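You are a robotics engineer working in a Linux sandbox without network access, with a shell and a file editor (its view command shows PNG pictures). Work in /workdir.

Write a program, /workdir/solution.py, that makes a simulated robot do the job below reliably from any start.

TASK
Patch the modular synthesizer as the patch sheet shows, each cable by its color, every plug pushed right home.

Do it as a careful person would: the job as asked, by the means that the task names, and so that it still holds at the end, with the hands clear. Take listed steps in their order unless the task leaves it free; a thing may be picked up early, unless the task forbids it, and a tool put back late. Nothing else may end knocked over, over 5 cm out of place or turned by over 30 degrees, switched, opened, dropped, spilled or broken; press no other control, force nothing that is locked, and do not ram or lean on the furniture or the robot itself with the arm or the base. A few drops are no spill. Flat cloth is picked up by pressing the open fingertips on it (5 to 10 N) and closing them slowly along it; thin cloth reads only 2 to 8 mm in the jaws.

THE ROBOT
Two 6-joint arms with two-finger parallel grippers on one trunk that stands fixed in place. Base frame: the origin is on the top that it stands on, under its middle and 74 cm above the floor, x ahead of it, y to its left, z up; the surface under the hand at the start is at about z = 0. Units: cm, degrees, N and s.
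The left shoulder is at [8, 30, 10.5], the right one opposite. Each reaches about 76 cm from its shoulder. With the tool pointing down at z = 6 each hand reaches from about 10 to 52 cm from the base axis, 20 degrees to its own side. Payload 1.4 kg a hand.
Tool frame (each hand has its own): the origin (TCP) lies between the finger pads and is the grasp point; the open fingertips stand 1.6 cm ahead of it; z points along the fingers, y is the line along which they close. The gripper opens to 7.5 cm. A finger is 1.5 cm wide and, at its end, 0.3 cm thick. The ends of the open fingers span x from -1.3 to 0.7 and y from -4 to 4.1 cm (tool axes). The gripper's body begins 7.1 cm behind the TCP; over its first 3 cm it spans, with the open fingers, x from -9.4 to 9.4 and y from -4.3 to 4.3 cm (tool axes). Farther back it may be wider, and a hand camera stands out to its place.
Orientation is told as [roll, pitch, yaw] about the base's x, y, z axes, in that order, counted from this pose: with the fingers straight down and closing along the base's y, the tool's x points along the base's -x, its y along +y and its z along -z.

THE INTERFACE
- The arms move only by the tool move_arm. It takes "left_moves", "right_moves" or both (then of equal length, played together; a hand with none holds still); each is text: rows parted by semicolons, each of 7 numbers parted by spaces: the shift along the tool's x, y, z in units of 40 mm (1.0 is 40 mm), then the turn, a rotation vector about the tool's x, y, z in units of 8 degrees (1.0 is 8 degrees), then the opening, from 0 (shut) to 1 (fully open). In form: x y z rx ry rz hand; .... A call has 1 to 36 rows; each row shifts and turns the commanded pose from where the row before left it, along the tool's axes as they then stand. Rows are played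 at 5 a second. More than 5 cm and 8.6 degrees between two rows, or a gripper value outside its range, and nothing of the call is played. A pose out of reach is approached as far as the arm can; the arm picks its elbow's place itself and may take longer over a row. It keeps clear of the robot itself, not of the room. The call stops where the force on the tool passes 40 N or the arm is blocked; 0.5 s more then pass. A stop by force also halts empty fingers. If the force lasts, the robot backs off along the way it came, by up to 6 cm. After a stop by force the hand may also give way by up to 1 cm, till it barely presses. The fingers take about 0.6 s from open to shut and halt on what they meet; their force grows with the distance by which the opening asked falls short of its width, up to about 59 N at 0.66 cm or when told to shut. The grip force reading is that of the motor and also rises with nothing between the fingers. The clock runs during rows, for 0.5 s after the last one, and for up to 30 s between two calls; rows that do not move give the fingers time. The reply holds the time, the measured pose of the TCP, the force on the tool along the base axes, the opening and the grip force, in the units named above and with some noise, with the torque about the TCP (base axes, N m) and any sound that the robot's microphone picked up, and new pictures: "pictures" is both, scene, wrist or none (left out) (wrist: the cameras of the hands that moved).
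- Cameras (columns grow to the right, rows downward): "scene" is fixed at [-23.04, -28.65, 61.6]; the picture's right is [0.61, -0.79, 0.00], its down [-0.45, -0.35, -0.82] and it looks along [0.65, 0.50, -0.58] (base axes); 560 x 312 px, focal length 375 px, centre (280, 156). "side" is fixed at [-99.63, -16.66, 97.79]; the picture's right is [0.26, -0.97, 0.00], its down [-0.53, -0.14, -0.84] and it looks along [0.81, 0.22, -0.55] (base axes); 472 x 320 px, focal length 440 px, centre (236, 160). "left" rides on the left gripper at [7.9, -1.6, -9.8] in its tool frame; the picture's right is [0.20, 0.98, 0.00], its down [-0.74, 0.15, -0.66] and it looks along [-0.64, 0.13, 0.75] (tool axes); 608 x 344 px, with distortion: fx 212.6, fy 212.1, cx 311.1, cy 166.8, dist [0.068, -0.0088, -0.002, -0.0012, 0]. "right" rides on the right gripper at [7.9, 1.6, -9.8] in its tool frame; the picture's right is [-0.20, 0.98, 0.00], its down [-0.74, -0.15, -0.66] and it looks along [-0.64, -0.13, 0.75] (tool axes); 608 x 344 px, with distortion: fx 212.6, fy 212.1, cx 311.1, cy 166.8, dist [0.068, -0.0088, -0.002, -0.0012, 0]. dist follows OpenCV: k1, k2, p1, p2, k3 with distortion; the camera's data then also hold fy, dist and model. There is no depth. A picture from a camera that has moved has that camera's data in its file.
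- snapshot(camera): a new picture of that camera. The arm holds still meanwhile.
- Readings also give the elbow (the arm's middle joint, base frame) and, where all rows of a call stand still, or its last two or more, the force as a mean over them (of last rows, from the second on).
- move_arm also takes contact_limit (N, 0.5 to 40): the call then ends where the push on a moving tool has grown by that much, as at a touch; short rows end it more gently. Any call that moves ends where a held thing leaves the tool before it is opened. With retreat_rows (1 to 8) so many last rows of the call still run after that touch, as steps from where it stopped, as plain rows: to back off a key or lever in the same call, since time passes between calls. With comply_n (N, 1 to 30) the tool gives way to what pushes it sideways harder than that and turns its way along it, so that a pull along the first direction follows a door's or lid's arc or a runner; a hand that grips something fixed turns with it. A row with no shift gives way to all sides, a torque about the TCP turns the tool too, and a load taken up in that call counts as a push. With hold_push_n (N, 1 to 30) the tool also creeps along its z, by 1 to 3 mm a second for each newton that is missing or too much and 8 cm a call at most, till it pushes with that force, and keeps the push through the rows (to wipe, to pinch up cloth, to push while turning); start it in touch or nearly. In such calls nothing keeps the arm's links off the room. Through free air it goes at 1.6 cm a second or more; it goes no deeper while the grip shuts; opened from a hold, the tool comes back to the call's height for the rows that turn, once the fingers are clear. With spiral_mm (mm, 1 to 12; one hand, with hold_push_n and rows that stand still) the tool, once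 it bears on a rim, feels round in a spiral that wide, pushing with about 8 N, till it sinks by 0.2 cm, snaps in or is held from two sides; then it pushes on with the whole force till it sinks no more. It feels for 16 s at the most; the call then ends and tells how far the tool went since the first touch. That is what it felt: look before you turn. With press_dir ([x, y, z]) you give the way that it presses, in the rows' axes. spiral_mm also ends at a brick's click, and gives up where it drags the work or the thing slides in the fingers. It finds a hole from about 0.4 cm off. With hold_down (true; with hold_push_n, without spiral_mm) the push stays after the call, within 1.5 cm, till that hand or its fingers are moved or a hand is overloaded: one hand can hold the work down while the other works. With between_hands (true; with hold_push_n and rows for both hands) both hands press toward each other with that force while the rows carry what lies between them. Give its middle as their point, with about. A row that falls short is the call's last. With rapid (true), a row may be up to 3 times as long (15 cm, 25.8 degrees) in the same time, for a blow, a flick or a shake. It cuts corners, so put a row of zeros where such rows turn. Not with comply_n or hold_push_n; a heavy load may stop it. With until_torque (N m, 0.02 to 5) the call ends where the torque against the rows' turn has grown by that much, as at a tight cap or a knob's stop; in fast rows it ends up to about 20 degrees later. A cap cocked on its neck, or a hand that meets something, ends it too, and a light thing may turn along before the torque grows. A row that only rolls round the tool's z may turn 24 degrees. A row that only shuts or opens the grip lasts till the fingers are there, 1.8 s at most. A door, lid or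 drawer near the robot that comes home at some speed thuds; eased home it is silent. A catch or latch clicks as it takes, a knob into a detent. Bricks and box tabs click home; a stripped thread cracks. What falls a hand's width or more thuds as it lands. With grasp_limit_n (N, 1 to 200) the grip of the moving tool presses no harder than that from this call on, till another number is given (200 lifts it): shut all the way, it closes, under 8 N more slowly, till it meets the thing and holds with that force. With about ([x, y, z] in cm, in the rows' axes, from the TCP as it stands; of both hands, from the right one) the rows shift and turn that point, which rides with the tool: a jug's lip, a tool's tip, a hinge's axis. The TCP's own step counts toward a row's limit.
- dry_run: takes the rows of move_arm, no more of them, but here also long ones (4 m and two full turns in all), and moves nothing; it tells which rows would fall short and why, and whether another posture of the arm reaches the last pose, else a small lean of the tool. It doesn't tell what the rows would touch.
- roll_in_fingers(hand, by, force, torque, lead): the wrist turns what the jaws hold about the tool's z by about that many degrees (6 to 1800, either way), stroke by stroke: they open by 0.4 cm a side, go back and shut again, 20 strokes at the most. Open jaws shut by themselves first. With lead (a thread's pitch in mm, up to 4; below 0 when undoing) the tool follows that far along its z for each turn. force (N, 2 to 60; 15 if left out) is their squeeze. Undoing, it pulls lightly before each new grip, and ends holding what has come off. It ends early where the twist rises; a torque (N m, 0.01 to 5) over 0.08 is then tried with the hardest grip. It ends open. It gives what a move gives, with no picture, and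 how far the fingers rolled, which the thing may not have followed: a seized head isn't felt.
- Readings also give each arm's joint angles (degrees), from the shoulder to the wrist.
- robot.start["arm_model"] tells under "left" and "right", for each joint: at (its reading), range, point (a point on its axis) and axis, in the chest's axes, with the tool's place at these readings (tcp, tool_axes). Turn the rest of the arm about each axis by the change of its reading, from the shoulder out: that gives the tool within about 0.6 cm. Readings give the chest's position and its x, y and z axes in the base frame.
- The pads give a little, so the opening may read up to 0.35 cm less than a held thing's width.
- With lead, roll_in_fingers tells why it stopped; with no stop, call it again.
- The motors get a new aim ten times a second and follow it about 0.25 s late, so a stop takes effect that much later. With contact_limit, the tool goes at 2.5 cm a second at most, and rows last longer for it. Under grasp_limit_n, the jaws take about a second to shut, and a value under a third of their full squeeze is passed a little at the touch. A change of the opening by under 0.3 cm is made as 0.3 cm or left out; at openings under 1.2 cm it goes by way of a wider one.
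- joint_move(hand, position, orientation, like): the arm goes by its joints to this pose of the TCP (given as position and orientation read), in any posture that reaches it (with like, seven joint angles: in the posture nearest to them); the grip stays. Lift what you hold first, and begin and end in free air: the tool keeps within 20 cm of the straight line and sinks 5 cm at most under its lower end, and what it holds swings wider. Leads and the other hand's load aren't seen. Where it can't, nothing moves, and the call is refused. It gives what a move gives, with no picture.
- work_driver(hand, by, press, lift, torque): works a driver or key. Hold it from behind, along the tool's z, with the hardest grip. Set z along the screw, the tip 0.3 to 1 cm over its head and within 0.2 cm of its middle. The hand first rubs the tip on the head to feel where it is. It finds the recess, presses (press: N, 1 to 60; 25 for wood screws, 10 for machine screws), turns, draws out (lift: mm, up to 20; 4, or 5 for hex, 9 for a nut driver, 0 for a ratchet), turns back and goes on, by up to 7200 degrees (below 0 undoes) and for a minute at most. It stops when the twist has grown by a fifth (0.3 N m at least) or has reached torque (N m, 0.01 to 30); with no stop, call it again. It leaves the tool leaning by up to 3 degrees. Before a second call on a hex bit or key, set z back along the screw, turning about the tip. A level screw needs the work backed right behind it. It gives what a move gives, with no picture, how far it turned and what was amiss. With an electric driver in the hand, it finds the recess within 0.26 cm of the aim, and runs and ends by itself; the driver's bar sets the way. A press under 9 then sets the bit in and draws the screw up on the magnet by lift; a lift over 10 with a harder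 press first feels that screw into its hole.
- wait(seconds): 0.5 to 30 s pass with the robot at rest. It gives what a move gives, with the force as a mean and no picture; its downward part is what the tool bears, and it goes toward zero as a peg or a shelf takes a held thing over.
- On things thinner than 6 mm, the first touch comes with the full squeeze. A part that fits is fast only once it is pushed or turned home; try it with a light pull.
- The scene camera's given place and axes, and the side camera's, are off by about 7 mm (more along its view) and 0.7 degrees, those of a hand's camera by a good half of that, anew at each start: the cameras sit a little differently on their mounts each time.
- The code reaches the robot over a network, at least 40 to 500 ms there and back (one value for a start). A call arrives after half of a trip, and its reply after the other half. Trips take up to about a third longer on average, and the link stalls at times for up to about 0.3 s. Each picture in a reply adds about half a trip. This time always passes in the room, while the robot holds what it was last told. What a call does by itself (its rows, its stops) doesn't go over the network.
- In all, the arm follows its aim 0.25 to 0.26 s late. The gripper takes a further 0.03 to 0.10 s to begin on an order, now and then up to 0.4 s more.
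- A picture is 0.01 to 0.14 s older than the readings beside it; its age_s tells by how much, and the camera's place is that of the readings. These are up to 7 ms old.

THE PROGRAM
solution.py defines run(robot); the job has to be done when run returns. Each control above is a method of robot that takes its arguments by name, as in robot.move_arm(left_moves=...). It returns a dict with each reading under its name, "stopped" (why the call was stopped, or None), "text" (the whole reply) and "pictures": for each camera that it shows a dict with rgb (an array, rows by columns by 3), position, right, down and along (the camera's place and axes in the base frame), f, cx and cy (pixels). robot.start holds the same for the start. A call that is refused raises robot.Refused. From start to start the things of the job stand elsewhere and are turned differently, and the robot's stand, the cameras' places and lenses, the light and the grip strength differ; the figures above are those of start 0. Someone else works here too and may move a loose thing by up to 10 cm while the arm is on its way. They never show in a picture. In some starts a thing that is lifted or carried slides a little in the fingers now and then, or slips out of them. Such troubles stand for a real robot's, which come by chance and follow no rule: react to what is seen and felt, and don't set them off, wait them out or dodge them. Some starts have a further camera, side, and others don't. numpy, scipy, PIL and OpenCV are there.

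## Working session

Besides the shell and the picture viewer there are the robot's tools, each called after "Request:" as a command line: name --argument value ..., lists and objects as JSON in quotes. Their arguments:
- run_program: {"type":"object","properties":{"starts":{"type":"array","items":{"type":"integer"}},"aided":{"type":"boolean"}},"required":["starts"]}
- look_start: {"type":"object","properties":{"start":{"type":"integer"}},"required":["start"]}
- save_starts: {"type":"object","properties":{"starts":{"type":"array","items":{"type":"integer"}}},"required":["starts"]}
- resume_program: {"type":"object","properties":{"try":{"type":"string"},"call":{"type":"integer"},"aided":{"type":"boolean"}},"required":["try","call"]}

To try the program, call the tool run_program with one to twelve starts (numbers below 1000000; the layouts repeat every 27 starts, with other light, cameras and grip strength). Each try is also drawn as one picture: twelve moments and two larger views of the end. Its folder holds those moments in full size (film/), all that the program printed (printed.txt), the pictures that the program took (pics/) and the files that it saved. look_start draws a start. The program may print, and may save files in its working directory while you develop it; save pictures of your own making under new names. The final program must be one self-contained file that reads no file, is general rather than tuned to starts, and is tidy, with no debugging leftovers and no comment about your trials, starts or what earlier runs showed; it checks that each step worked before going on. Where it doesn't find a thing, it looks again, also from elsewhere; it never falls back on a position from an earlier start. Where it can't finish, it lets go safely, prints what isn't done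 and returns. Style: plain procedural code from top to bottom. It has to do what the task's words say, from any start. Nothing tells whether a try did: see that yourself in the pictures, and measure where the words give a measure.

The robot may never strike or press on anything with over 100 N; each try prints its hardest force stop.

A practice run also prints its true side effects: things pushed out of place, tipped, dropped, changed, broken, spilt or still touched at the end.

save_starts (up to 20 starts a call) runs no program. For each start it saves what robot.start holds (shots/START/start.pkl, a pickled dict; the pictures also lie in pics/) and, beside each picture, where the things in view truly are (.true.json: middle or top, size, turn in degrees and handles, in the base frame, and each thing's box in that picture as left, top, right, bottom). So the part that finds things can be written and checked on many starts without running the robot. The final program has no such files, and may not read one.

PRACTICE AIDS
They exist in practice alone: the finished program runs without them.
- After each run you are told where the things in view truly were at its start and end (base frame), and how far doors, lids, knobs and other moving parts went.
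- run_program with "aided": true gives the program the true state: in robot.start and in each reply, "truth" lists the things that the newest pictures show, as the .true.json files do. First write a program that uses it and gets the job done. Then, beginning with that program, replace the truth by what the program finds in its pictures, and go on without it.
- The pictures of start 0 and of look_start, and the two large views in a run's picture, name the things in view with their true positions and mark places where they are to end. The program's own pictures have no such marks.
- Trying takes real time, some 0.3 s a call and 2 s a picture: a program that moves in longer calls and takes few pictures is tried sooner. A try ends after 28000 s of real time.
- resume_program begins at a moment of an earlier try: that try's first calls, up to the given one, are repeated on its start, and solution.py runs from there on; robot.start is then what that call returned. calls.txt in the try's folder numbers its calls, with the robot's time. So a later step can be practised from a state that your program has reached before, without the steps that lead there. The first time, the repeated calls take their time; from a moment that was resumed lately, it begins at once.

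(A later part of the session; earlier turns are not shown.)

```bash
cd /workdir && cat src/a_head.py src/b_kin.py src/c_cam.py src/d_panel.py
```

```text
"""Patches the modular synthesizer as its patch sheet shows. Units: cm, degrees, N."""
import math
from contextlib import suppress
from functools import lru_cache
from itertools import product
from types import SimpleNamespace

import cv2
import numpy as np
from scipy.optimize import least_squares
from scipy.sparse.csgraph import dijkstra
from scipy.spatial.transform import Rotation

# What is known of the room, and of each arm, as the job goes on.
world = SimpleNamespace()
LEFT, RIGHT = ARMS = SimpleNamespace(name="left", side=1), SimpleNamespace(name="right", side=-1)

# ---------------------------------------------------------------- geometry

UP = np.array([0.0, 0.0, 1.0])
TOOL_DOWN = np.diag([-1.0, 1.0, -1.0])


def unit(v):
    v = np.asarray(v, float)
    return v / np.maximum(np.linalg.norm(v, axis=-1, keepdims=True), 1e-12)


def turn(vector):
    """Rotation matrix of a rotation vector in degrees."""
    return cv2.Rodrigues(np.radians(np.asarray(vector, float)))[0]


def turn_of(matrix):
    return Rotation.from_matrix(matrix).as_rotvec(degrees=True)


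def about_axis(axis, degrees):
    """Rotation matrices about x, y or z (0, 1, 2) for any array of angles."""
    cos, sin = np.cos(np.radians(degrees)), np.sin(np.radians(degrees))
    a, b = (axis + 1) % 3, (axis + 2) % 3
    matrix = np.zeros(np.shape(degrees) + (3, 3))
    matrix[..., axis, axis] = 1
    matrix[..., a, a] = matrix[..., b, b] = cos
    matrix[..., b, a], matrix[..., a, b] = sin, -sin
    return matrix


def heading(azimuth):
    return about_axis(2, azimuth)[..., 0]


def azimuth_of(v):
    return np.degrees(np.arctan2(v[..., 1], v[..., 0]))


def angle_between(a, b):
    return np.degrees(np.arccos(np.clip((unit(a) * unit(b)).sum(-1), -1, 1)))


def length(v):
    return np.linalg.norm(v, axis=-1)


def grid(*choices):
    """Every combination of the choices, as one array for each."""
    return [a.ravel() for a in np.meshgrid(*(np.asarray(c, float) for c in choices), indexing="ij")]


# ---------------------------------------------------------------- kinematics
# Joints: base yaw, shoulder, elbow, wrist pitch, wrist side (0 is straight), roll.

JOINT_AXIS = (2, 1, 1, 1, 0, 2)
LINKS = np.array([[2, 0, 0], [0, 0, 26.4], [-6, 0, 24.5], [0, 0, 7.4], [0, 0, 0], [4.4, 0, 16.63]])
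LINK_WEIGHT = np.array([0, 12, 9, 4.5, 4, 7.5])  # N
LINK_MIDDLE = np.array([[0, 0, 0], [0, 0, -13], [0, 0, -12], [-3, 0, -1], [0, 0, 3], [-3.5, 0, -9]])
JOINT_LOW = np.array([-148, -55, 16, -88, -80, -118.0])
JOINT_HIGH = np.array([148, 110, 160, 88, 80, 118.0])
STIFFNESS = np.radians([80, 80, 80, 10, 10, 10])  # N m per degree


def chain(arm, q):
    """The end and the axes of each link, for one set of joint angles or many."""
    place, axes, places, frames = arm.base, arm.axes, [], []
    for j in range(6):
        axes = axes @ about_axis(JOINT_AXIS[j], q[..., j])
        place = place + axes @ LINKS[j]
        places.append(place)
        frames.append(axes)
    return np.stack(places, -2), np.stack(frames, -3)


def tool_pose(arm, q):
    places, frames = chain(arm, q)
    return places[..., 5, :], frames[..., 5, :, :]


def joints_of(arm, p, R):
    """Joint angles for one tool pose or many; out of reach, the elbow comes out below its range."""
    wrist = (p - R @ LINKS[5] - arm.base) @ arm.axes
    yaw = np.arctan2(wrist[..., 1], wrist[..., 0])
    local = about_axis(2, -np.degrees(yaw)) @ arm.axes.T @ R
    side = np.arcsin(np.clip(-local[..., 1, 2], -1, 1))
    pitch = np.arctan2(local[..., 0, 2], local[..., 2, 2]) % (2 * np.pi)
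    roll = np.arctan2(local[..., 1, 0], local[..., 1, 1])
    out = length(wrist[..., :2]) - LINKS[0, 0] - LINKS[3, 2] * np.sin(pitch)
    up = wrist[..., 2] - LINKS[3, 2] * np.cos(pitch)
    upper, fore = length(LINKS[1]), length(LINKS[2])
    bend = np.arccos(np.clip((out ** 2 + up ** 2 - upper ** 2 - fore ** 2) / (2 * upper * fore), -1, 1))
    shoulder = np.arctan2(out, up) - np.arctan2(fore * np.sin(bend), upper + fore * np.cos(bend))
    elbow = bend + math.atan2(-LINKS[2, 0], LINKS[2, 2])
    return np.degrees(np.stack([yaw, shoulder, elbow, pitch - shoulder - elbow, side, roll], -1))


def joint_room(q):
    return np.minimum(q - JOINT_LOW, JOINT_HIGH - q).min(-1)


def joint_lines(arm, q):
    """A point on each joint's axis, the axis, and the links' ends and frames."""
    places, frames = chain(arm, q)
    points = places - np.einsum("...jab,jb->...ja", frames, LINKS)
    axes = np.stack([frames[..., j, :, JOINT_AXIS[j]] for j in range(6)], -2)
    return points, axes, places, frames


def joint_torques(arm, q, point, force):
    """The joints' torques (N m) that exert a force at a point of the hand."""
    points, axes, _, _ = joint_lines(arm, q)
    return (np.cross(point[..., None, :] - points, force) * axes).sum(-1) / 100


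def gravity_torques(arm, q):
    points, axes, places, frames = joint_lines(arm, q)
    middles = places + np.einsum("jab,jb->ja", frames, LINK_MIDDLE)
    levers = np.array([LINK_WEIGHT[j:] @ (middles[j:] - points[j]) for j in range(6)])
    return (np.cross(levers, -UP) * axes).sum(-1) / 100


def pointing(azimuth, tilt, roll=0.0):
    """Tool axes with the fingers tilted from straight down towards an azimuth; roll 0 has the camera underneath."""
    return about_axis(2, azimuth) @ about_axis(1, -np.asarray(tilt)) @ TOOL_DOWN @ about_axis(2, roll)


# ---------------------------------------------------------------- cameras

def view_of(name, picture):
    lens = (picture["f"], picture.get("fy", picture["f"]), picture["cx"], picture["cy"],
            tuple(np.asarray(picture.get("dist", np.zeros(5)), float)))
    axes = np.column_stack([picture["right"], picture["down"], picture["along"]])
    rgb = np.ascontiguousarray(picture["rgb"], np.uint8)
    return {"name": name, "rgb": rgb, "grey": rgb.astype(np.float32).mean(2), "lens": lens,
            "p": np.array(picture["position"], float), "R": Rotation.from_matrix(axes).as_matrix(),
            "free": np.ones(rgb.shape[:2], np.uint8)}


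def project(view, points):
    """Pixels of points; those behind or far beside the camera get -1000."""
    fx, fy, cx, cy, (k1, k2, p1, p2, k3) = view["lens"]
    local = (np.asarray(points, float) - view["p"]) @ view["R"]
    depth = np.maximum(local[..., 2], 1e-3)
    x, y = local[..., 0] / depth, local[..., 1] / depth
    r2 = x * x + y * y
    radial = 1 + r2 * (k1 + r2 * (k2 + r2 * k3))
    pixels = np.stack([cx + fx * (x * radial + 2 * p1 * x * y + p2 * (r2 + 2 * x * x)),
                       cy + fy * (y * radial + p1 * (r2 + 2 * y * y) + 2 * p2 * x * y)], -1)
    pixels[r2 > 4.5] = -1000
    return pixels


def undistort(lens, pixels):
    fx, fy, cx, cy, dist = lens
    matrix = np.array([[fx, 0, cx], [0, fy, cy], [0, 0, 1.0]])
    flat = cv2.undistortPoints(np.asarray(pixels, float).reshape(-1, 1, 2), matrix, np.array(dist))
    return np.column_stack([flat[:, 0], np.ones(len(flat))]).reshape(*np.shape(pixels)[:-1], 3)


def rays(view, pixels):
    return unit(undistort(view["lens"], pixels) @ view["R"].T)


@lru_cache(maxsize=8)
def ray_table(lens, shape, fine):
    rows, columns = (np.mgrid[:shape[0] * fine, :shape[1] * fine] + 0.5) / fine - 0.5
    return undistort(lens, np.stack([columns, rows], -1)).astype(np.float32)


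def sample(image, pixels, border=0):
    pixels = np.asarray(pixels, np.float32)
    values = cv2.remap(image, pixels.reshape(-1, pixels.shape[-2], 2), None, cv2.INTER_LINEAR, borderValue=border)
    return values.reshape(pixels.shape[:-1] + image.shape[2:])


def blur(image, sigma):
    return cv2.GaussianBlur(image, (0, 0), sigma)


def moved(view, change):
    """The view shifted by change[:3] and turned by change[3:]."""
    return dict(view, p=view["p"] + change[:3], R=turn(change[3:]) @ view["R"])


# ---------------------------------------------------------------- the panel
# Panel axes: u along the row of modules, v towards the knobs, from the middle of the face.

MODULES = ("SEQUENCER", "OSCILLATOR", "FILTER", "ENVELOPE", "AMPLIFIER")
MODULE_WIDTH = 7.62
PANEL_HEIGHT = 5.0
ROW_V = {"out": -4.2, "in": -0.3}
JACK_UV = {(row, column): np.array([(column // 2 - 2) * MODULE_WIDTH + (1.8 if column % 2 else -1.8), v])
           for row, v in ROW_V.items() for column in range(10)}
ART_SPAN = np.array([22.0, 8.0])
ART_STEP = 0.04


@lru_cache(maxsize=1)
def panel_art():
    """The panel's face as a grey picture, u to the right and v downwards."""
    u, v = np.meshgrid(*(np.arange(-s, s + 1e-6, ART_STEP) for s in ART_SPAN))
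    across = np.abs((u + 2.5 * MODULE_WIDTH) % MODULE_WIDTH - MODULE_WIDTH / 2)
    beside = np.abs(across - 1.8)
    art = np.full(u.shape, 165, np.float32)
    art[(across < 3.42) & (v > -5.7) & (v < -2.22)] = 45
    art[(beside < 1.15) & (np.abs(v + 3.0) < 0.3)] = 90
    art[(beside < 1.15) & (np.abs(v - 0.87) < 0.28)] = 125
    art[(across < 2.7) & (np.abs(v - 2.45) < 0.35)] = 115
    for row in ROW_V.values():
        art[np.hypot(beside, v - row) < 0.57] = 115
        art[np.hypot(beside, v - row) < 0.2] = 8
    art[np.hypot(across - 3.41, np.abs(v) - 6.07) < 0.22] = 100
    art[np.hypot(beside, v - 5.0) < 0.85] = 20
    art[across > 3.78] = 70
    art[np.abs(u) > 2.5 * MODULE_WIDTH] = 50
    art[v < -6.43] = 25
    art[v > 6.43] = 90
    return blur(art, 0.8)


def on_plane(plane, uv):
    """Base-frame points of (u, v) on a plane, given as its origin and axes."""
    return plane[0] + np.asarray(uv) @ plane[1][:, :2].T


def level_plane(x, y, yaw):
    return np.array([x, y, PANEL_HEIGHT]), turn([0, 0, yaw])


def contrast(image, valid, sigma):
    """Brighter or darker than the surroundings, from -1 to 1; 0 where nothing is seen."""
    level = np.log(image + 12) * valid
    return np.tanh((level - blur(level, sigma) / (blur(valid, sigma) + 1e-3)) / 0.3) * valid


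def flattened(view, plane, span, step):
    """The contrast picture of a plane as the view shows it."""
    u, v = np.meshgrid(*(np.arange(-s, s + 1e-6, step) for s in span))
    pixels = project(view, on_plane(plane, np.stack([u, v], -1)))
    scale = step * view["lens"][0] / np.linalg.norm(plane[0] - view["p"])
    valid = (sample(view["free"].astype(np.float32), pixels) > 0.99).astype(np.float32)
    return contrast(sample(blur(view["grey"], max(0.3, 0.35 * scale)), pixels), valid, 1.5 / step)


@lru_cache(maxsize=4)
def panel_pattern(step):
    u, v = np.meshgrid(*(np.arange(-s, s + 1e-6, step) for s in ART_SPAN))
    art = sample(blur(panel_art(), 0.45 * step / ART_STEP), (np.stack([u, v], -1) + ART_SPAN) / ART_STEP)
    return contrast(art, np.ones_like(art), 1.5 / step) * (v < 4.0)


def best_shift(view, plane, reach, step=0.25):
    """How well, and at what shift within reach, the panel's pattern matches on a plane."""
    pattern = panel_pattern(step)
    scores = cv2.matchTemplate(flattened(view, plane, ART_SPAN + reach, step), pattern, cv2.TM_CCORR)
    _, best, _, where = cv2.minMaxLoc(scores)
    return best / float((pattern * pattern).sum()), np.array(where) * step - reach


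def rendered_panel(view, plane):
    shape = view["grey"].shape
    local = ray_table(view["lens"], shape, 2) @ (view["R"].T @ plane[1]).astype(np.float32)
    eye = ((view["p"] - plane[0]) @ plane[1]).astype(np.float32)
    uv = eye[:2] + local[..., :2] * (eye[2] / np.maximum(-local[..., 2:], 1e-3))
    art = sample(panel_art(), np.clip((uv + ART_SPAN) / ART_STEP, -5, 5000), 60)
    return blur(cv2.resize(art, shape[::-1], interpolation=cv2.INTER_AREA), 0.7)


def peak(scores):
    """Height and sub-pixel place of the best score, or None if it lies on the border."""
    _, best, _, (x, y) = cv2.minMaxLoc(scores)
    if not (0 < x < scores.shape[1] - 1 and 0 < y < scores.shape[0] - 1):
        return None
    offsets = [(a - c) / (2 * min(a - 2 * best + c, -1e-6))
               for a, c in (scores[y, [x - 1, x + 1]], scores[[y - 1, y + 1], x])]
    return best, np.array([x, y]) + offsets


def panel_marks(view, plane, reach, size):
    """Pairs of points on the plane and the pixels where the view shows them."""
    borders = [((k - 2.5) * MODULE_WIDTH, v) for k in range(6) for v in (-5.9, -2.2)]
    marks = np.array([*JACK_UV.values(), *borders])
    expected = rendered_panel(view, plane)
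    corners = project(view, on_plane(plane, marks[:, None] + size * np.array([[1, 0], [0, 1], [-1, 0], [0, -1]])))
    points = on_plane(plane, marks)
    height, width = expected.shape
    found = []
    for point, pixel, box in zip(points, project(view, points), corners):
        x, y = np.round(pixel).astype(int)
        w, h = np.clip(np.ptp(box, axis=0) / 2, 4, 30).astype(int)
        left, right, top, bottom = max(x - w, reach), min(x + w + 1, width - reach), max(y - h, reach), min(y + h + 1, height - reach)
        if right - left < 1.6 * w or bottom - top < 1.6 * h or view["free"][top:bottom, left:right].mean() < 0.9:
            continue
        window = view["grey"][top - reach:bottom + reach, left - reach:right + reach]
        match = peak(cv2.matchTemplate(window, expected[top:bottom, left:right], cv2.TM_CCOEFF_NORMED))
        if match and match[0] > 0.7:
            found.append((point, pixel + match[1] - reach))
    return np.array([f[0] for f in found]), np.array([f[1] for f in found])


def fit_view(view, points, pixels, doubt, slack):
    """Moves the camera, within about doubt (cm, degrees), so that points fall on pixels."""
    weights = np.repeat(1 / np.array(doubt), 3)

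    def misfit(change):
        errors = project(moved(view, change), points) - pixels
        size = np.linalg.norm(errors, axis=1, keepdims=True) / slack + 1e-9
        return np.r_[(errors / slack * np.sqrt(np.log1p(size ** 2)) / size).ravel() * 2, change * weights]

    result = moved(view, least_squares(misfit, np.zeros(6), method="lm", max_nfev=200).x)
    return result, np.linalg.norm(project(result, points) - pixels, axis=1)


def register(view, plane, doubt):
    """The view with its camera's place corrected against the panel, or None."""
    fitted = view
    if doubt[1] > 2:
        trials = [moved(view, np.r_[0, 0, 0, a, b, c]) for a in (-5, 0, 5) for b in (-5, 0, 5) for c in (-4, 0, 4)]
        matches = [best_shift(trial, plane, 5.0) for trial in trials]
        index = max(range(len(trials)), key=lambda i: matches[i][0])
        fitted = moved(trials[index], np.r_[-plane[1][:, :2] @ matches[index][1], 0, 0, 0])
    for reach, size, slack in ((12, 1.8, 3.0), (6, 1.2, 1.2), (3, 0.85, 0.5), (2, 0.85, 0.4)):
        points, pixels = panel_marks(fitted, plane, reach, size)
        if len(points) >= 4:
            fitted, errors = fit_view(fitted, points, pixels, doubt, slack)
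    if len(points) < 7 or (errors < 0.7).sum() < max(7, 0.6 * len(points)):
        return None
    return dict(fitted, marks=(((points - plane[0]) @ plane[1])[errors < 0.7, :2], pixels[errors < 0.7]))
```

```bash
cd /workdir && cat src/e_room.py src/f_calib.py src/g_move.py
```

```text
# ---------------------------------------------------------------- keeping clear of things

# A finger's sections in tool axes: z, the x of its rear edge, its thickness.
FINGER = ((1.55, -0.65, 0.25), (0.7, -1.5, 0.4), (-0.3, -2.3, 0.55), (-1.4, -3.1, 0.75), (-3.2, -4.3, 1.55), (-5.3, -5.5, 2.4))
FINGER_FRONT = 0.35
FULL_GAP = 7.5
# Balls around the arm's links: the link, a place in its axes counted from its end, a radius with some to spare.
ARM_BALLS = np.array([(1, 0, 0, -13, 5), (1, 0, 0, 0, 5.5), (2, 0, 0, -24, 5), (2, 0, 0, -16, 4.5), (2, 0, 0, -8, 4.5),
                      (2, 0, 0, 0, 5), (3, -5.5, 0, 0, 4.2), (3, 0, 0, 0, 4.2)])


def other(arm):
    return RIGHT if arm is LEFT else LEFT


@lru_cache(maxsize=128)
def hand_balls(side, gap):
    """Balls (x, y, z, radius) in tool axes that stand for the fingers, and those for the rest of the hand."""
    fingers = [(x, sign * (gap + thick) / 2, z - min(thick / 2, 0.2), thick / 2) for z, rear, thick in FINGER
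               for x in (FINGER_FRONT - thick / 2, rear + thick / 2) for sign in (1, -1)]
    fingers += [(-9.3, y, -5.5, 0.8) for y in (-3.6, 0, 3.6)]
    body = [(x, y, -8.3, 2.1) for x in (-7.6, -4.2, -0.8) for y in (-2.7, 0, 2.7)] + [(-4.4, 0, -12.3, 3.8)]
    camera = [(x, -1.6 * side * x / 8.5, -10.9, r) for x, r in ((1.5, 1.1), (3.5, 1.1), (5.5, 1.1), (8.5, 2.0))]
    return np.array(fingers), np.array(body + camera)


def robot_balls(arm, q, gap):
    """Centres and radii of the balls of the fingers, the hand and the arm, in this order."""
    places, frames = chain(arm, q)
    own = np.vstack(hand_balls(arm.side, round(gap, 1)))
    links = ARM_BALLS[:, 0].astype(int)
    on_hand = places[..., 5:, :] + own[:, :3] @ np.swapaxes(frames[..., 5, :, :], -1, -2)
    on_arm = places[..., links, :] + np.einsum("...kab,kb->...ka", frames[..., links, :, :], ARM_BALLS[:, 1:4])
    return np.float32(np.concatenate([on_hand, on_arm], -2)), np.float32(np.r_[own[:, 3], ARM_BALLS[:, 4]])


def box_distance(local, low, high):
    excess = [np.maximum(low[k] - local[..., k], local[..., k] - high[k]) for k in range(3)]
    outside = np.sqrt(sum(np.maximum(e, 0) ** 2 for e in excess))
    return outside + np.minimum(np.maximum(np.maximum(excess[0], excess[1]), excess[2]), 0)


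def rod_distance(points, start, end):
    offsets, way = points - np.float32(start), np.float32(end) - np.float32(start)
    along, span = offsets @ way, float(way @ way) + 1e-9
    share = np.clip(along / span, 0, 1)
    return np.sqrt(np.maximum(np.einsum("...a,...a", offsets, offsets) - share * (2 * along - share * span), 0))


def in_axes(plane, points):
    return (points - np.float32(plane[0])) @ np.float32(plane[1])


def synth_distance(points):
    local = in_axes(world.panel, points)
    case = box_distance(local, (-20.3, -6.8, -9), (20.3, 6.8, 0))
    return np.minimum(case, box_distance(local, (-18, 4.1, -9), (18, 5.9, 1.5)))


def floor_under(points):
    """The height of what lies below points: the panel or the table."""
    return PANEL_HEIGHT * (np.abs(in_axes(world.panel, points)[..., :2]) < (20.3, 6.8)).all(-1)


def room_distance(points, wall):
    """Distance to the synthesizer, the sheet and the wall behind it, and the robot's pole."""
    local = in_axes(world.room, points)
    leaning = in_axes(((0, 7.5, -PANEL_HEIGHT), about_axis(0, -31)), local)
    return np.minimum.reduce([synth_distance(points), wall - local[..., 1],
                              box_distance(leaning, (-28, 0, -10), (28, 30, 32)),
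                              rod_distance(points, (0, 0, 0), (0, 0, 7)) - 5.9,
                              rod_distance(points, (0, 0, 7), (-18, 0, 80)) - 5.5])


def arm_rods(arm, q):
    """An arm as obstacles for the other, generously."""
    places, frames = chain(arm, q)
    tool = places[5] + np.array([[-1, 0, -1], [-4.4, 0, -8], [8.5, 0, -10.7]]) @ frames[5].T
    return [(arm.base * [1, 1, 0], arm.base, 7), (places[0], places[1], 7), (places[1], places[2], 8.5),
            (places[2], tool[1], 9), (tool[1], tool[0], 6.5), (tool[1], tool[2], 4), *trailing_cord(arm, q)]


def jack_place(jack):
    return on_plane(world.panel, JACK_UV[jack])


def standing_rods(skip=None):
    """The plugs that stand in their jacks, as obstacles."""
    return [(jack_place(jack), jack_place(jack) + UP * 3.4, 0.6) for jack in world.filled if jack != skip]


def cord_rods():
    """The standing plugs with the cords that rise from them, which could catch in the back of the hand."""
    return [(start, end + UP * 6, 2.5) for start, end, _ in standing_rods()]


def tether(colour):
    """The place of the jack that holds a cable's other plug, or None."""
    return next((jack_place(jack) for jack, owner in world.filled.items() if owner == colour), None)


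def trailing_cord(arm, q):
    """Roughly where the cord of the plug that an arm holds will hang, as obstacles for the other arm."""
    if arm.held is None:
        return []
    (p, R), end = tool_pose(arm, q), tether(arm.colour)
    start, way = p + R @ arm.held[:3], R @ arm.held[3:]
    if end is None:
        knots = [start, start - 8 * way, (start - 14 * way) * [1, 1, 0]]
    else:
        slack = np.clip((34 - length(end - start)) / 2.5, 2, 9)
        knots = [start, start - (2 + slack) * way, end + (4 + slack) * UP, end]
    return [(a, b, 3.5) for a, b in zip(knots, knots[1:])]


def clearance(arm, q, gap, rods, floor=None):
    """The least distance of the arm to the room, the other arm and rods, for one posture or many.

    The fingers may touch a floor of a given height.
    """
    centres, radii = robot_balls(arm, q, gap)
    raised, fingers = centres.copy(), slice(len(hand_balls(1, 1)[0]))
    if floor is not None:
        raised[..., fingers, 2] = np.maximum(raised[..., fingers, 2], floor + radii[fingers] + (1.2 if floor else 3))
    distance = np.minimum(room_distance(raised, arm.wall), raised[..., 2])
    for start, end, radius in rods + other(arm).at_rest:
        distance = np.minimum(distance, rod_distance(centres, start, end) - radius)
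    hand = slice(0, -len(ARM_BALLS))
    own_base = rod_distance(centres[..., hand, :], arm.base * [1, 1, 0], arm.base + UP * 3) - 7 - radii[hand]
    wrist_out = ((centres[..., -1, :] - arm.base) * heading(q[..., 0])).sum(-1) - 4
    return np.minimum.reduce([(distance - radii).min(-1), own_base.min(-1), wrist_out])


def among_cords(arm, q):
    """How deep the hand is where cords lie or arch over the panel, or how far it hoists or strains the cable it holds."""
    p = tool_pose(arm, q)[0]
    depth = 10 - p[..., 2] if arm.held is None else np.abs(p[..., 2] - 13) - 3
    if world.filled:
        depth = np.maximum(depth, -box_distance(in_axes(world.panel, p), (-27, -16, -20), (27, 14, 18 if arm.held is None else 8)))
    if arm.held is not None and tether(arm.colour) is not None:
        depth = np.maximum(depth, 5 * (length(p - tether(arm.colour)) - 24))
    return np.maximum(depth, 0)


def effort(a, b):
    """The rows that a joint move takes, roughly."""
    return length((b - a) * [0.22, 0.2, 0.17, 0.12, 0.12, 0.12])


def between(a, b, count):
    return a + (b - a) * np.linspace(0, 1, count + 1)[1:, None]


def waypoints(arm, ends):
    """Postures that a way between two ends might lead through."""
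    p, R = tool_pose(arm, ends)
    inward = unit((arm.base - p) * [1, 1, 0])
    raised = [joints_of(arm, p + UP * up + inward * back, R) for up, back in ((6, 0), (12, 0), (12, 8), (20, 4), (6, 10))]
    tucked = [ends * [1, 0, 0, 0, 0.5, 0.5] + [0, *bend, 0, 0] for bend in ((-15, 85, 75), (-35, 110, 60), (0, 60, 75), (-20, 60, 20))]
    strewn = world.dice.uniform(ends.min(0) - 35, ends.max(0) + 35, (30, 6))
    return np.clip(np.vstack([*raised, *tucked, strewn]), JOINT_LOW + 4, JOINT_HIGH - 4)


def plan_path(arm, start, goal):
    """Postures that lead from start to goal clear of everything and, where it can be done, of the cords."""
    ends, rods = np.array([start, goal]), standing_rods() + arm_rods(other(arm), other(arm).q)
    margins = np.minimum(clearance(arm, ends, arm.width, rods) - 0.4, 2.5)
    vias = waypoints(arm, ends)
    nodes = np.vstack([ends, vias[clearance(arm, vias, arm.width, rods) > 2.5]])
    steps = effort(nodes[:, None], nodes)
    sweep = nodes[:, None, None] + (nodes - nodes[:, None])[:, :, None] * np.linspace(0.1, 0.9, 5)[:, None]
    costs = steps * (1 + 0.35 * among_cords(arm, sweep).mean(-1)) + 1.5
    checked = set()
    while True:
        total, after = dijkstra(costs, indices=1, return_predecessors=True)
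        if np.isinf(total[0]):
            return None
        route = [0]
        while route[-1] != 1:
            route.append(after[route[-1]])
        unchecked = [edge for edge in zip(route, route[1:]) if edge not in checked]
        if not unchecked:
            return list(nodes[route[1:]])
        a, b = unchecked[0]
        checked.add((a, b))
        path = between(nodes[a], nodes[b], int(steps[a, b] * 2.5) + 2)
        wanted = np.minimum(margins[:, None] + 0.3 * effort(ends[:, None], path), 2.5).min(0)
        if (clearance(arm, path, arm.width, rods) < wanted).any():
            costs[a, b] = costs[b, a] = 0


# ---------------------------------------------------------------- calibration
# A Kalman filter holds the panel's x, y and yaw and, for each arm, how the truth differs from the readings: for each
# joint an offset, its give under load, its backlash and a passing error; then the camera's mount and the arm's base.

PASSING = np.array([0.1, 0.1, 0.12, 0.25, 0.25, 0.25])
ARM_GUESS = np.r_[[0] * 6, 0, 0.02, 0.04, 0.16, 0.3, 0.1, 0.13, 0, 0, 0.2, 0.13, 0.13, [0] * 17]
ARM_DOUBT = np.r_[1, 1, 1, 3, 2, 2.5, 0.01, 0.03, 0.04, 0.1, 0.3, 0.2, [0.08] * 6, PASSING, [0.25] * 3, [0.3] * 3,
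                  1.2, 1.2, 0.3, 0.6, 0.6]
JOINT_PART, PASSING_PART, MOUNT_PART, BASE_PART = slice(0, 24), slice(18, 24), slice(24, 30), slice(30, 35)


def set_state(state):
    world.state = state
    world.panel = level_plane(*state[:3])
    for arm in ARMS:
        mount, base = state[arm.states[MOUNT_PART]], state[arm.states[BASE_PART]]
        arm.base, arm.axes = arm.drawn.base + base[:3], turn([*base[3:], 0])
        arm.mount = arm.drawn.mount[0] + mount[:3], turn(mount[3:]) @ arm.drawn.mount[1]


def joint_terms(arm, q, way):
    load = gravity_torques(arm, q)
    return np.hstack([np.eye(6), np.diag(load), np.diag(np.clip(load / 0.15 - way, -1, 1)), np.eye(6)])


def true_joints(arm):
    return arm.q + joint_terms(arm, arm.q, arm.way) @ world.state[arm.states[JOINT_PART]]


def as_read(arm, q):
    """The readings at which the arm, coming from where it is, has a true posture."""
    way = np.clip(arm.way + (q - true_joints(arm)) / 0.08, -1, 1)
    return q - joint_terms(arm, q + arm.q - true_joints(arm), way) @ world.state[arm.states[JOINT_PART]]


def true_pose(arm):
    return tool_pose(arm, true_joints(arm))


def hand_camera(arm):
    p, R = true_pose(arm)
    return {"p": p + R @ arm.mount[0], "R": R @ arm.mount[1]}


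def forget_passing(arm, travelled):
    kept, fresh = np.ones(len(world.state)), np.zeros(len(world.state))
    kept[arm.states[PASSING_PART]] = np.exp(-travelled / 8 - travelled.sum() / 60 - 0.01)
    fresh[arm.states[PASSING_PART]] = PASSING ** 2
    world.doubt = world.doubt * np.outer(kept, kept) + np.diag(fresh * (1 - kept ** 2))
    world.state = world.state * kept


def learn_from(arm, view):
    """Updates the filter with the panel's marks in a hand camera's view."""
    uv, pixels = view["marks"]
    prior = world.state
    probed = np.r_[0:3, arm.states[:6], arm.states[MOUNT_PART], arm.states[BASE_PART]]
    spread = np.eye(len(prior))[probed]
    spread[3:9, arm.states[JOINT_PART]] = joint_terms(arm, arm.q, arm.way)

    def expected(state):
        set_state(state)
        return project(dict(view, **hand_camera(arm)), on_plane(world.panel, uv)).ravel()

    state = prior
    for _ in range(2):
        now = expected(state)
        slopes = np.column_stack([expected(state + step) - now for step in np.eye(len(prior))[probed] * 0.01]) @ spread / 0.01
        gain = np.linalg.solve(slopes @ world.doubt @ slopes.T + 0.4 ** 2 * np.eye(len(now)), slopes @ world.doubt).T
        state = prior + gain @ (pixels.ravel() - now + slopes @ (state - prior))
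    set_state(state)
    world.doubt = world.doubt - gain @ slopes @ world.doubt
    world.doubt = (world.doubt + world.doubt.T) / 2


# ---------------------------------------------------------------- moving

FRICTION = np.array([0.35, 1.3, 1.1, 1.35, 1.1, 1.1])  # degrees by which a joint trails its aim, to begin with
FINE = np.array([0.06, 0.06, 0.08, 0.12, 0.12, 0.3])  # degrees within which a joint counts as there
FULL_SQUEEZE, LIGHT_SQUEEZE = 200, 12  # N; in a light grip a plug can turn between the pads


def take_reply(reply):
    world.reply = reply
    world.snapped |= "snap" in str(reply.get("heard"))
    for arm in ARMS:
        R = Rotation.from_euler("xyz", reply[f"{arm.name}_orientation"], degrees=True).as_matrix() @ TOOL_DOWN
        q = joints_of(arm.drawn, np.array(reply[f"{arm.name}_position"], float), R)
        if arm.q is not None:
            forget_passing(arm, np.maximum(np.abs(q - arm.q) - 0.1, 0))
        arm.q, arm.width = q, reply[f"{arm.name}_grip_width"]


def rows_between(arm, a, b, speed):
    """Postures from a to b, close enough for one row each."""
    count = 1
    while True:
        path = between(a, b, count)
        p, R = tool_pose(arm, np.vstack([a, path]))
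        turned = length(turn_of(np.swapaxes(R[:-1], 1, 2) @ R[1:]))
        excess = max(length(np.diff(p, axis=0)).max() / 4.6, turned.max() / 8.2) / speed
        if excess <= 1:
            return list(path)
        count = max(count + 1, int(count * excess))


def play(arm, aims, speed=1.0, picture=False):
    """Commands the joints through aims; tells whether all of it was played."""
    aims = [arm.aim, *np.clip(aims, JOINT_LOW - [0, 25, 0, 0, 6, 0], JOINT_HIGH + [0, 0, 0, 0, 6, 0])]
    path = [q for a, b in zip(aims, aims[1:]) for q in rows_between(arm, a, b, speed)]
    while path:
        part, path = path[:36], path[36:]
        p, R = tool_pose(arm, np.array([arm.aim, *part]))
        shifts = np.einsum("nab,na->nb", R[:-1], np.diff(p, axis=0)) / 4
        turns = turn_of(np.swapaxes(R[:-1], 1, 2) @ R[1:]) / 8
        rows = "; ".join(" ".join(f"{x:.5f}" for x in (*s, *t, arm.gap / FULL_GAP)) for s, t in zip(shifts, turns))
        reply = world.robot.move_arm(**{f"{arm.name}_moves": rows}, grasp_limit_n=arm.squeeze,
                                     pictures="wrist" if picture and not path else "none")
        take_reply(reply)
        arm.aim = part[-1]
        if reply["stopped"] or "out of reach" in reply["text"]:
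            arm.aim, arm.in_step = arm.q, False
            return False
    return True


def get_in_step(arm):
    """After a stop the robot's commanded pose isn't known exactly; a joint move sets it anew."""
    if arm.in_step:
        return
    q = np.clip(arm.q, JOINT_LOW + 1, JOINT_HIGH - 1)
    p, R = tool_pose(arm.drawn, q)
    orientation = Rotation.from_matrix(R @ TOOL_DOWN).as_euler("xyz", degrees=True)
    try:
        take_reply(world.robot.joint_move(hand=arm.name, position=p.tolist(), orientation=orientation.tolist(),
                                          like=list(world.reply[f"{arm.name}_joint angles"])))
        arm.aim, arm.in_step = q, True
    except world.robot.Refused:
        pass


def at_ease(arm, q):
    """The aim at which the joints stay at the readings q."""
    return q + arm.lag.mean(0)


def follow(arm, path, speed=1.0, picture=False, learn=True, pushes=None):
    """Leads the joints' readings along path, each aim ahead by what friction and any downward push (N) take."""
    start, at, way, aim = arm.q, arm.q, np.zeros(6), at_ease(arm, arm.q)
    aims = []
    for q, push in zip(path, np.zeros(len(path)) if pushes is None else pushes):
        moving = np.abs(q - at) > FINE
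        way = np.where(moving, np.sign(q - at), way)
        lag = np.where(way > 0, arm.lag[1], arm.lag[0])
        load = joint_torques(arm, q, tool_pose(arm, q)[0], -push * UP) / STIFFNESS
        if np.abs(q - at).max() > 4 and not push:
            aims.append(np.where(moving, at + lag, aim))
        aim = np.where(moving, q + lag, aim)
        aims.append(aim + load)
        arm.way = np.clip(arm.way + np.where(moving, q - at, 0) / 0.15, -1, 1)
        at = np.where(moving, q, at)
    if not play(arm, [*aims, aims[-1], aims[-1], at_ease(arm, path[-1]) + load], speed, picture):
        raise RuntimeError("the arm was stopped")
    if learn and pushes is None:
        stuck = np.abs(arm.q - start) < np.minimum(FINE, np.abs(at - start) / 2)
        change = 0.7 * np.clip(at - arm.q + 0.1 * way * stuck, -0.5, 0.5)
        arm.lag = np.clip(arm.lag + change * [way < 0, way > 0], [-2.5 * FRICTION, -FRICTION], [FRICTION, 2.5 * FRICTION])


def bear(arm, p, R, pushes):
    """Leads the tool through true poses, pushing down all the while."""
    q = joints_of(arm, p, R)
    if joint_room(q).min() < -1:
        raise RuntimeError("a pose is out of reach")
    follow(arm, [as_read(arm, posture) for posture in q], pushes=np.broadcast_to(pushes, len(q)))


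def line_to(arm, p, R):
    """Readings along the straight way of the tool from where it is to a true pose."""
    here, axes = true_pose(arm)
    swing = turn_of(R @ axes.T)
    shares = between(0, 1, int(max(length(p - here) / 1.2, length(swing) / 4)) + 1)
    path = joints_of(arm, here + (p - here) * shares, np.array([turn(swing * s) for s in shares]) @ axes)
    if joint_room(path[-1]) < -1:
        raise RuntimeError("a pose is out of reach")
    return [as_read(arm, q) for q in path]


def reach(arm, p, R):
    """Brings the tool to a true pose, even against the pull of a cord."""
    path = line_to(arm, p, R)
    follow(arm, path, speed=0.35)
    for _ in range(3):
        if length(true_pose(arm)[0] - p) > 0.25:
            behind = np.clip(path[-1] - arm.q, -2 * FRICTION, 2 * FRICTION) * [1, 0.5, 0.5, 1, 1, 1]
            loosen = np.sign(behind) * (np.abs(behind) > FINE) * np.ptp(arm.lag, axis=0) / 2
            play(arm, [arm.aim + behind + loosen] * 3 + [arm.aim + behind])


def joint_ways(arm, point):
    """How a point of the hand moves for each degree of each joint."""
    points, axes, _, _ = joint_lines(arm, true_joints(arm))
    return np.radians(np.cross(axes, point - points))


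def nudge(arm, point, shift):
    """Shifts a point of the hand a little, by the three joints that do it most finely."""
    joints = [1, 3, 4]
    ways = joint_ways(arm, point)[joints]
    change = np.zeros(6)
    change[joints] = np.linalg.solve(ways @ ways.T + 1e-4 * np.eye(3), ways @ shift)
    follow(arm, [as_read(arm, true_joints(arm) + change)])


def press(arm, point, steps):
    """Bears on something with a point of the hand, by aiming the soft joints beyond where they can get.

    Each step lowers the point by the shoulder, strokes it sideways by the base joint (cm) and pushes down (N).
    """
    sideways, downward = joint_ways(arm, point)[:2]
    aims = []
    for sink, stroke, push in steps:
        turns = np.array([stroke / length(sideways), sink / -downward[2], 0, 0, 0, 0])
        torques = joint_torques(arm, true_joints(arm), point, np.sign(stroke) * unit(sideways) - push * UP)
        aims.append(at_ease(arm, arm.q) + turns + np.sign(turns) * np.ptp(arm.lag, axis=0) / 2 + torques / STIFFNESS)
    return play(arm, aims)


def relax(arm, picture=False):
    play(arm, [at_ease(arm, arm.q)] * 2, picture=picture)


def way_out(R):
    """The direction, upwards for the most part, in which open fingers leave a plug."""
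    return unit(UP - R[..., 1] * R[..., 2, 1, None] - 0.4 * R[..., 2])


def withdraw(arm, distance):
    """Lifts the hand, if need be drawing it in as well; not if something has caught in the jaws, which it would drag along."""
    get_in_step(arm)
    if arm.width < arm.gap - 0.6:
        grip(arm, arm.gap)
    if arm.width < arm.gap - 0.6:
        raise InterruptedError(f"something has caught in the {arm.name} hand")
    p, R = true_pose(arm)
    ends = p + distance * unit(way_out(R) + np.array([0, 0.5, 1, -0.5])[:, None] * unit((arm.base - p) * [1, 1, 0]))
    best = np.argmax(np.minimum(joint_room(joints_of(arm, ends, R)), 1))
    follow(arm, line_to(arm, ends[best], R), speed=0.45, learn=False)


def grip(arm, gap, picture=False, squeeze=FULL_SQUEEZE):
    arm.gap, arm.squeeze = gap, squeeze
    play(arm, [arm.aim], picture=picture)


def travel(arm, goals, picture=False):
    """Goes through free air to the first of the true postures that there is a way to, and returns its index."""
    get_in_step(arm)
    for index, goal in enumerate(goals):
        path = plan_path(arm, true_joints(arm), goal)
        if path:
            follow(arm, [as_read(arm, q) for q in path], picture=picture)
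            return index
    raise RuntimeError("found no free way")


def park(arm):
    """Raises an arm out of the other's way, pointing as far aside as the wall allows."""
    yaws = np.arange(75, -61, -15) * arm.side
    q = np.array([(yaw, -12, 50, 10, 0, 0) for yaw in yaws], float)
    centres, radii = robot_balls(arm, q, FULL_GAP)
    q = q[np.argsort(np.maximum(3 - (room_distance(centres, 21) - radii).min(1), 0), kind="stable")]
    arm.at_rest, arm.parked = arm_rods(arm, q[travel(arm, q)]), True


def take_turn(arm):
    """Only one arm works at a time."""
    if not other(arm).parked:
        park(other(arm))
    arm.parked = False
```

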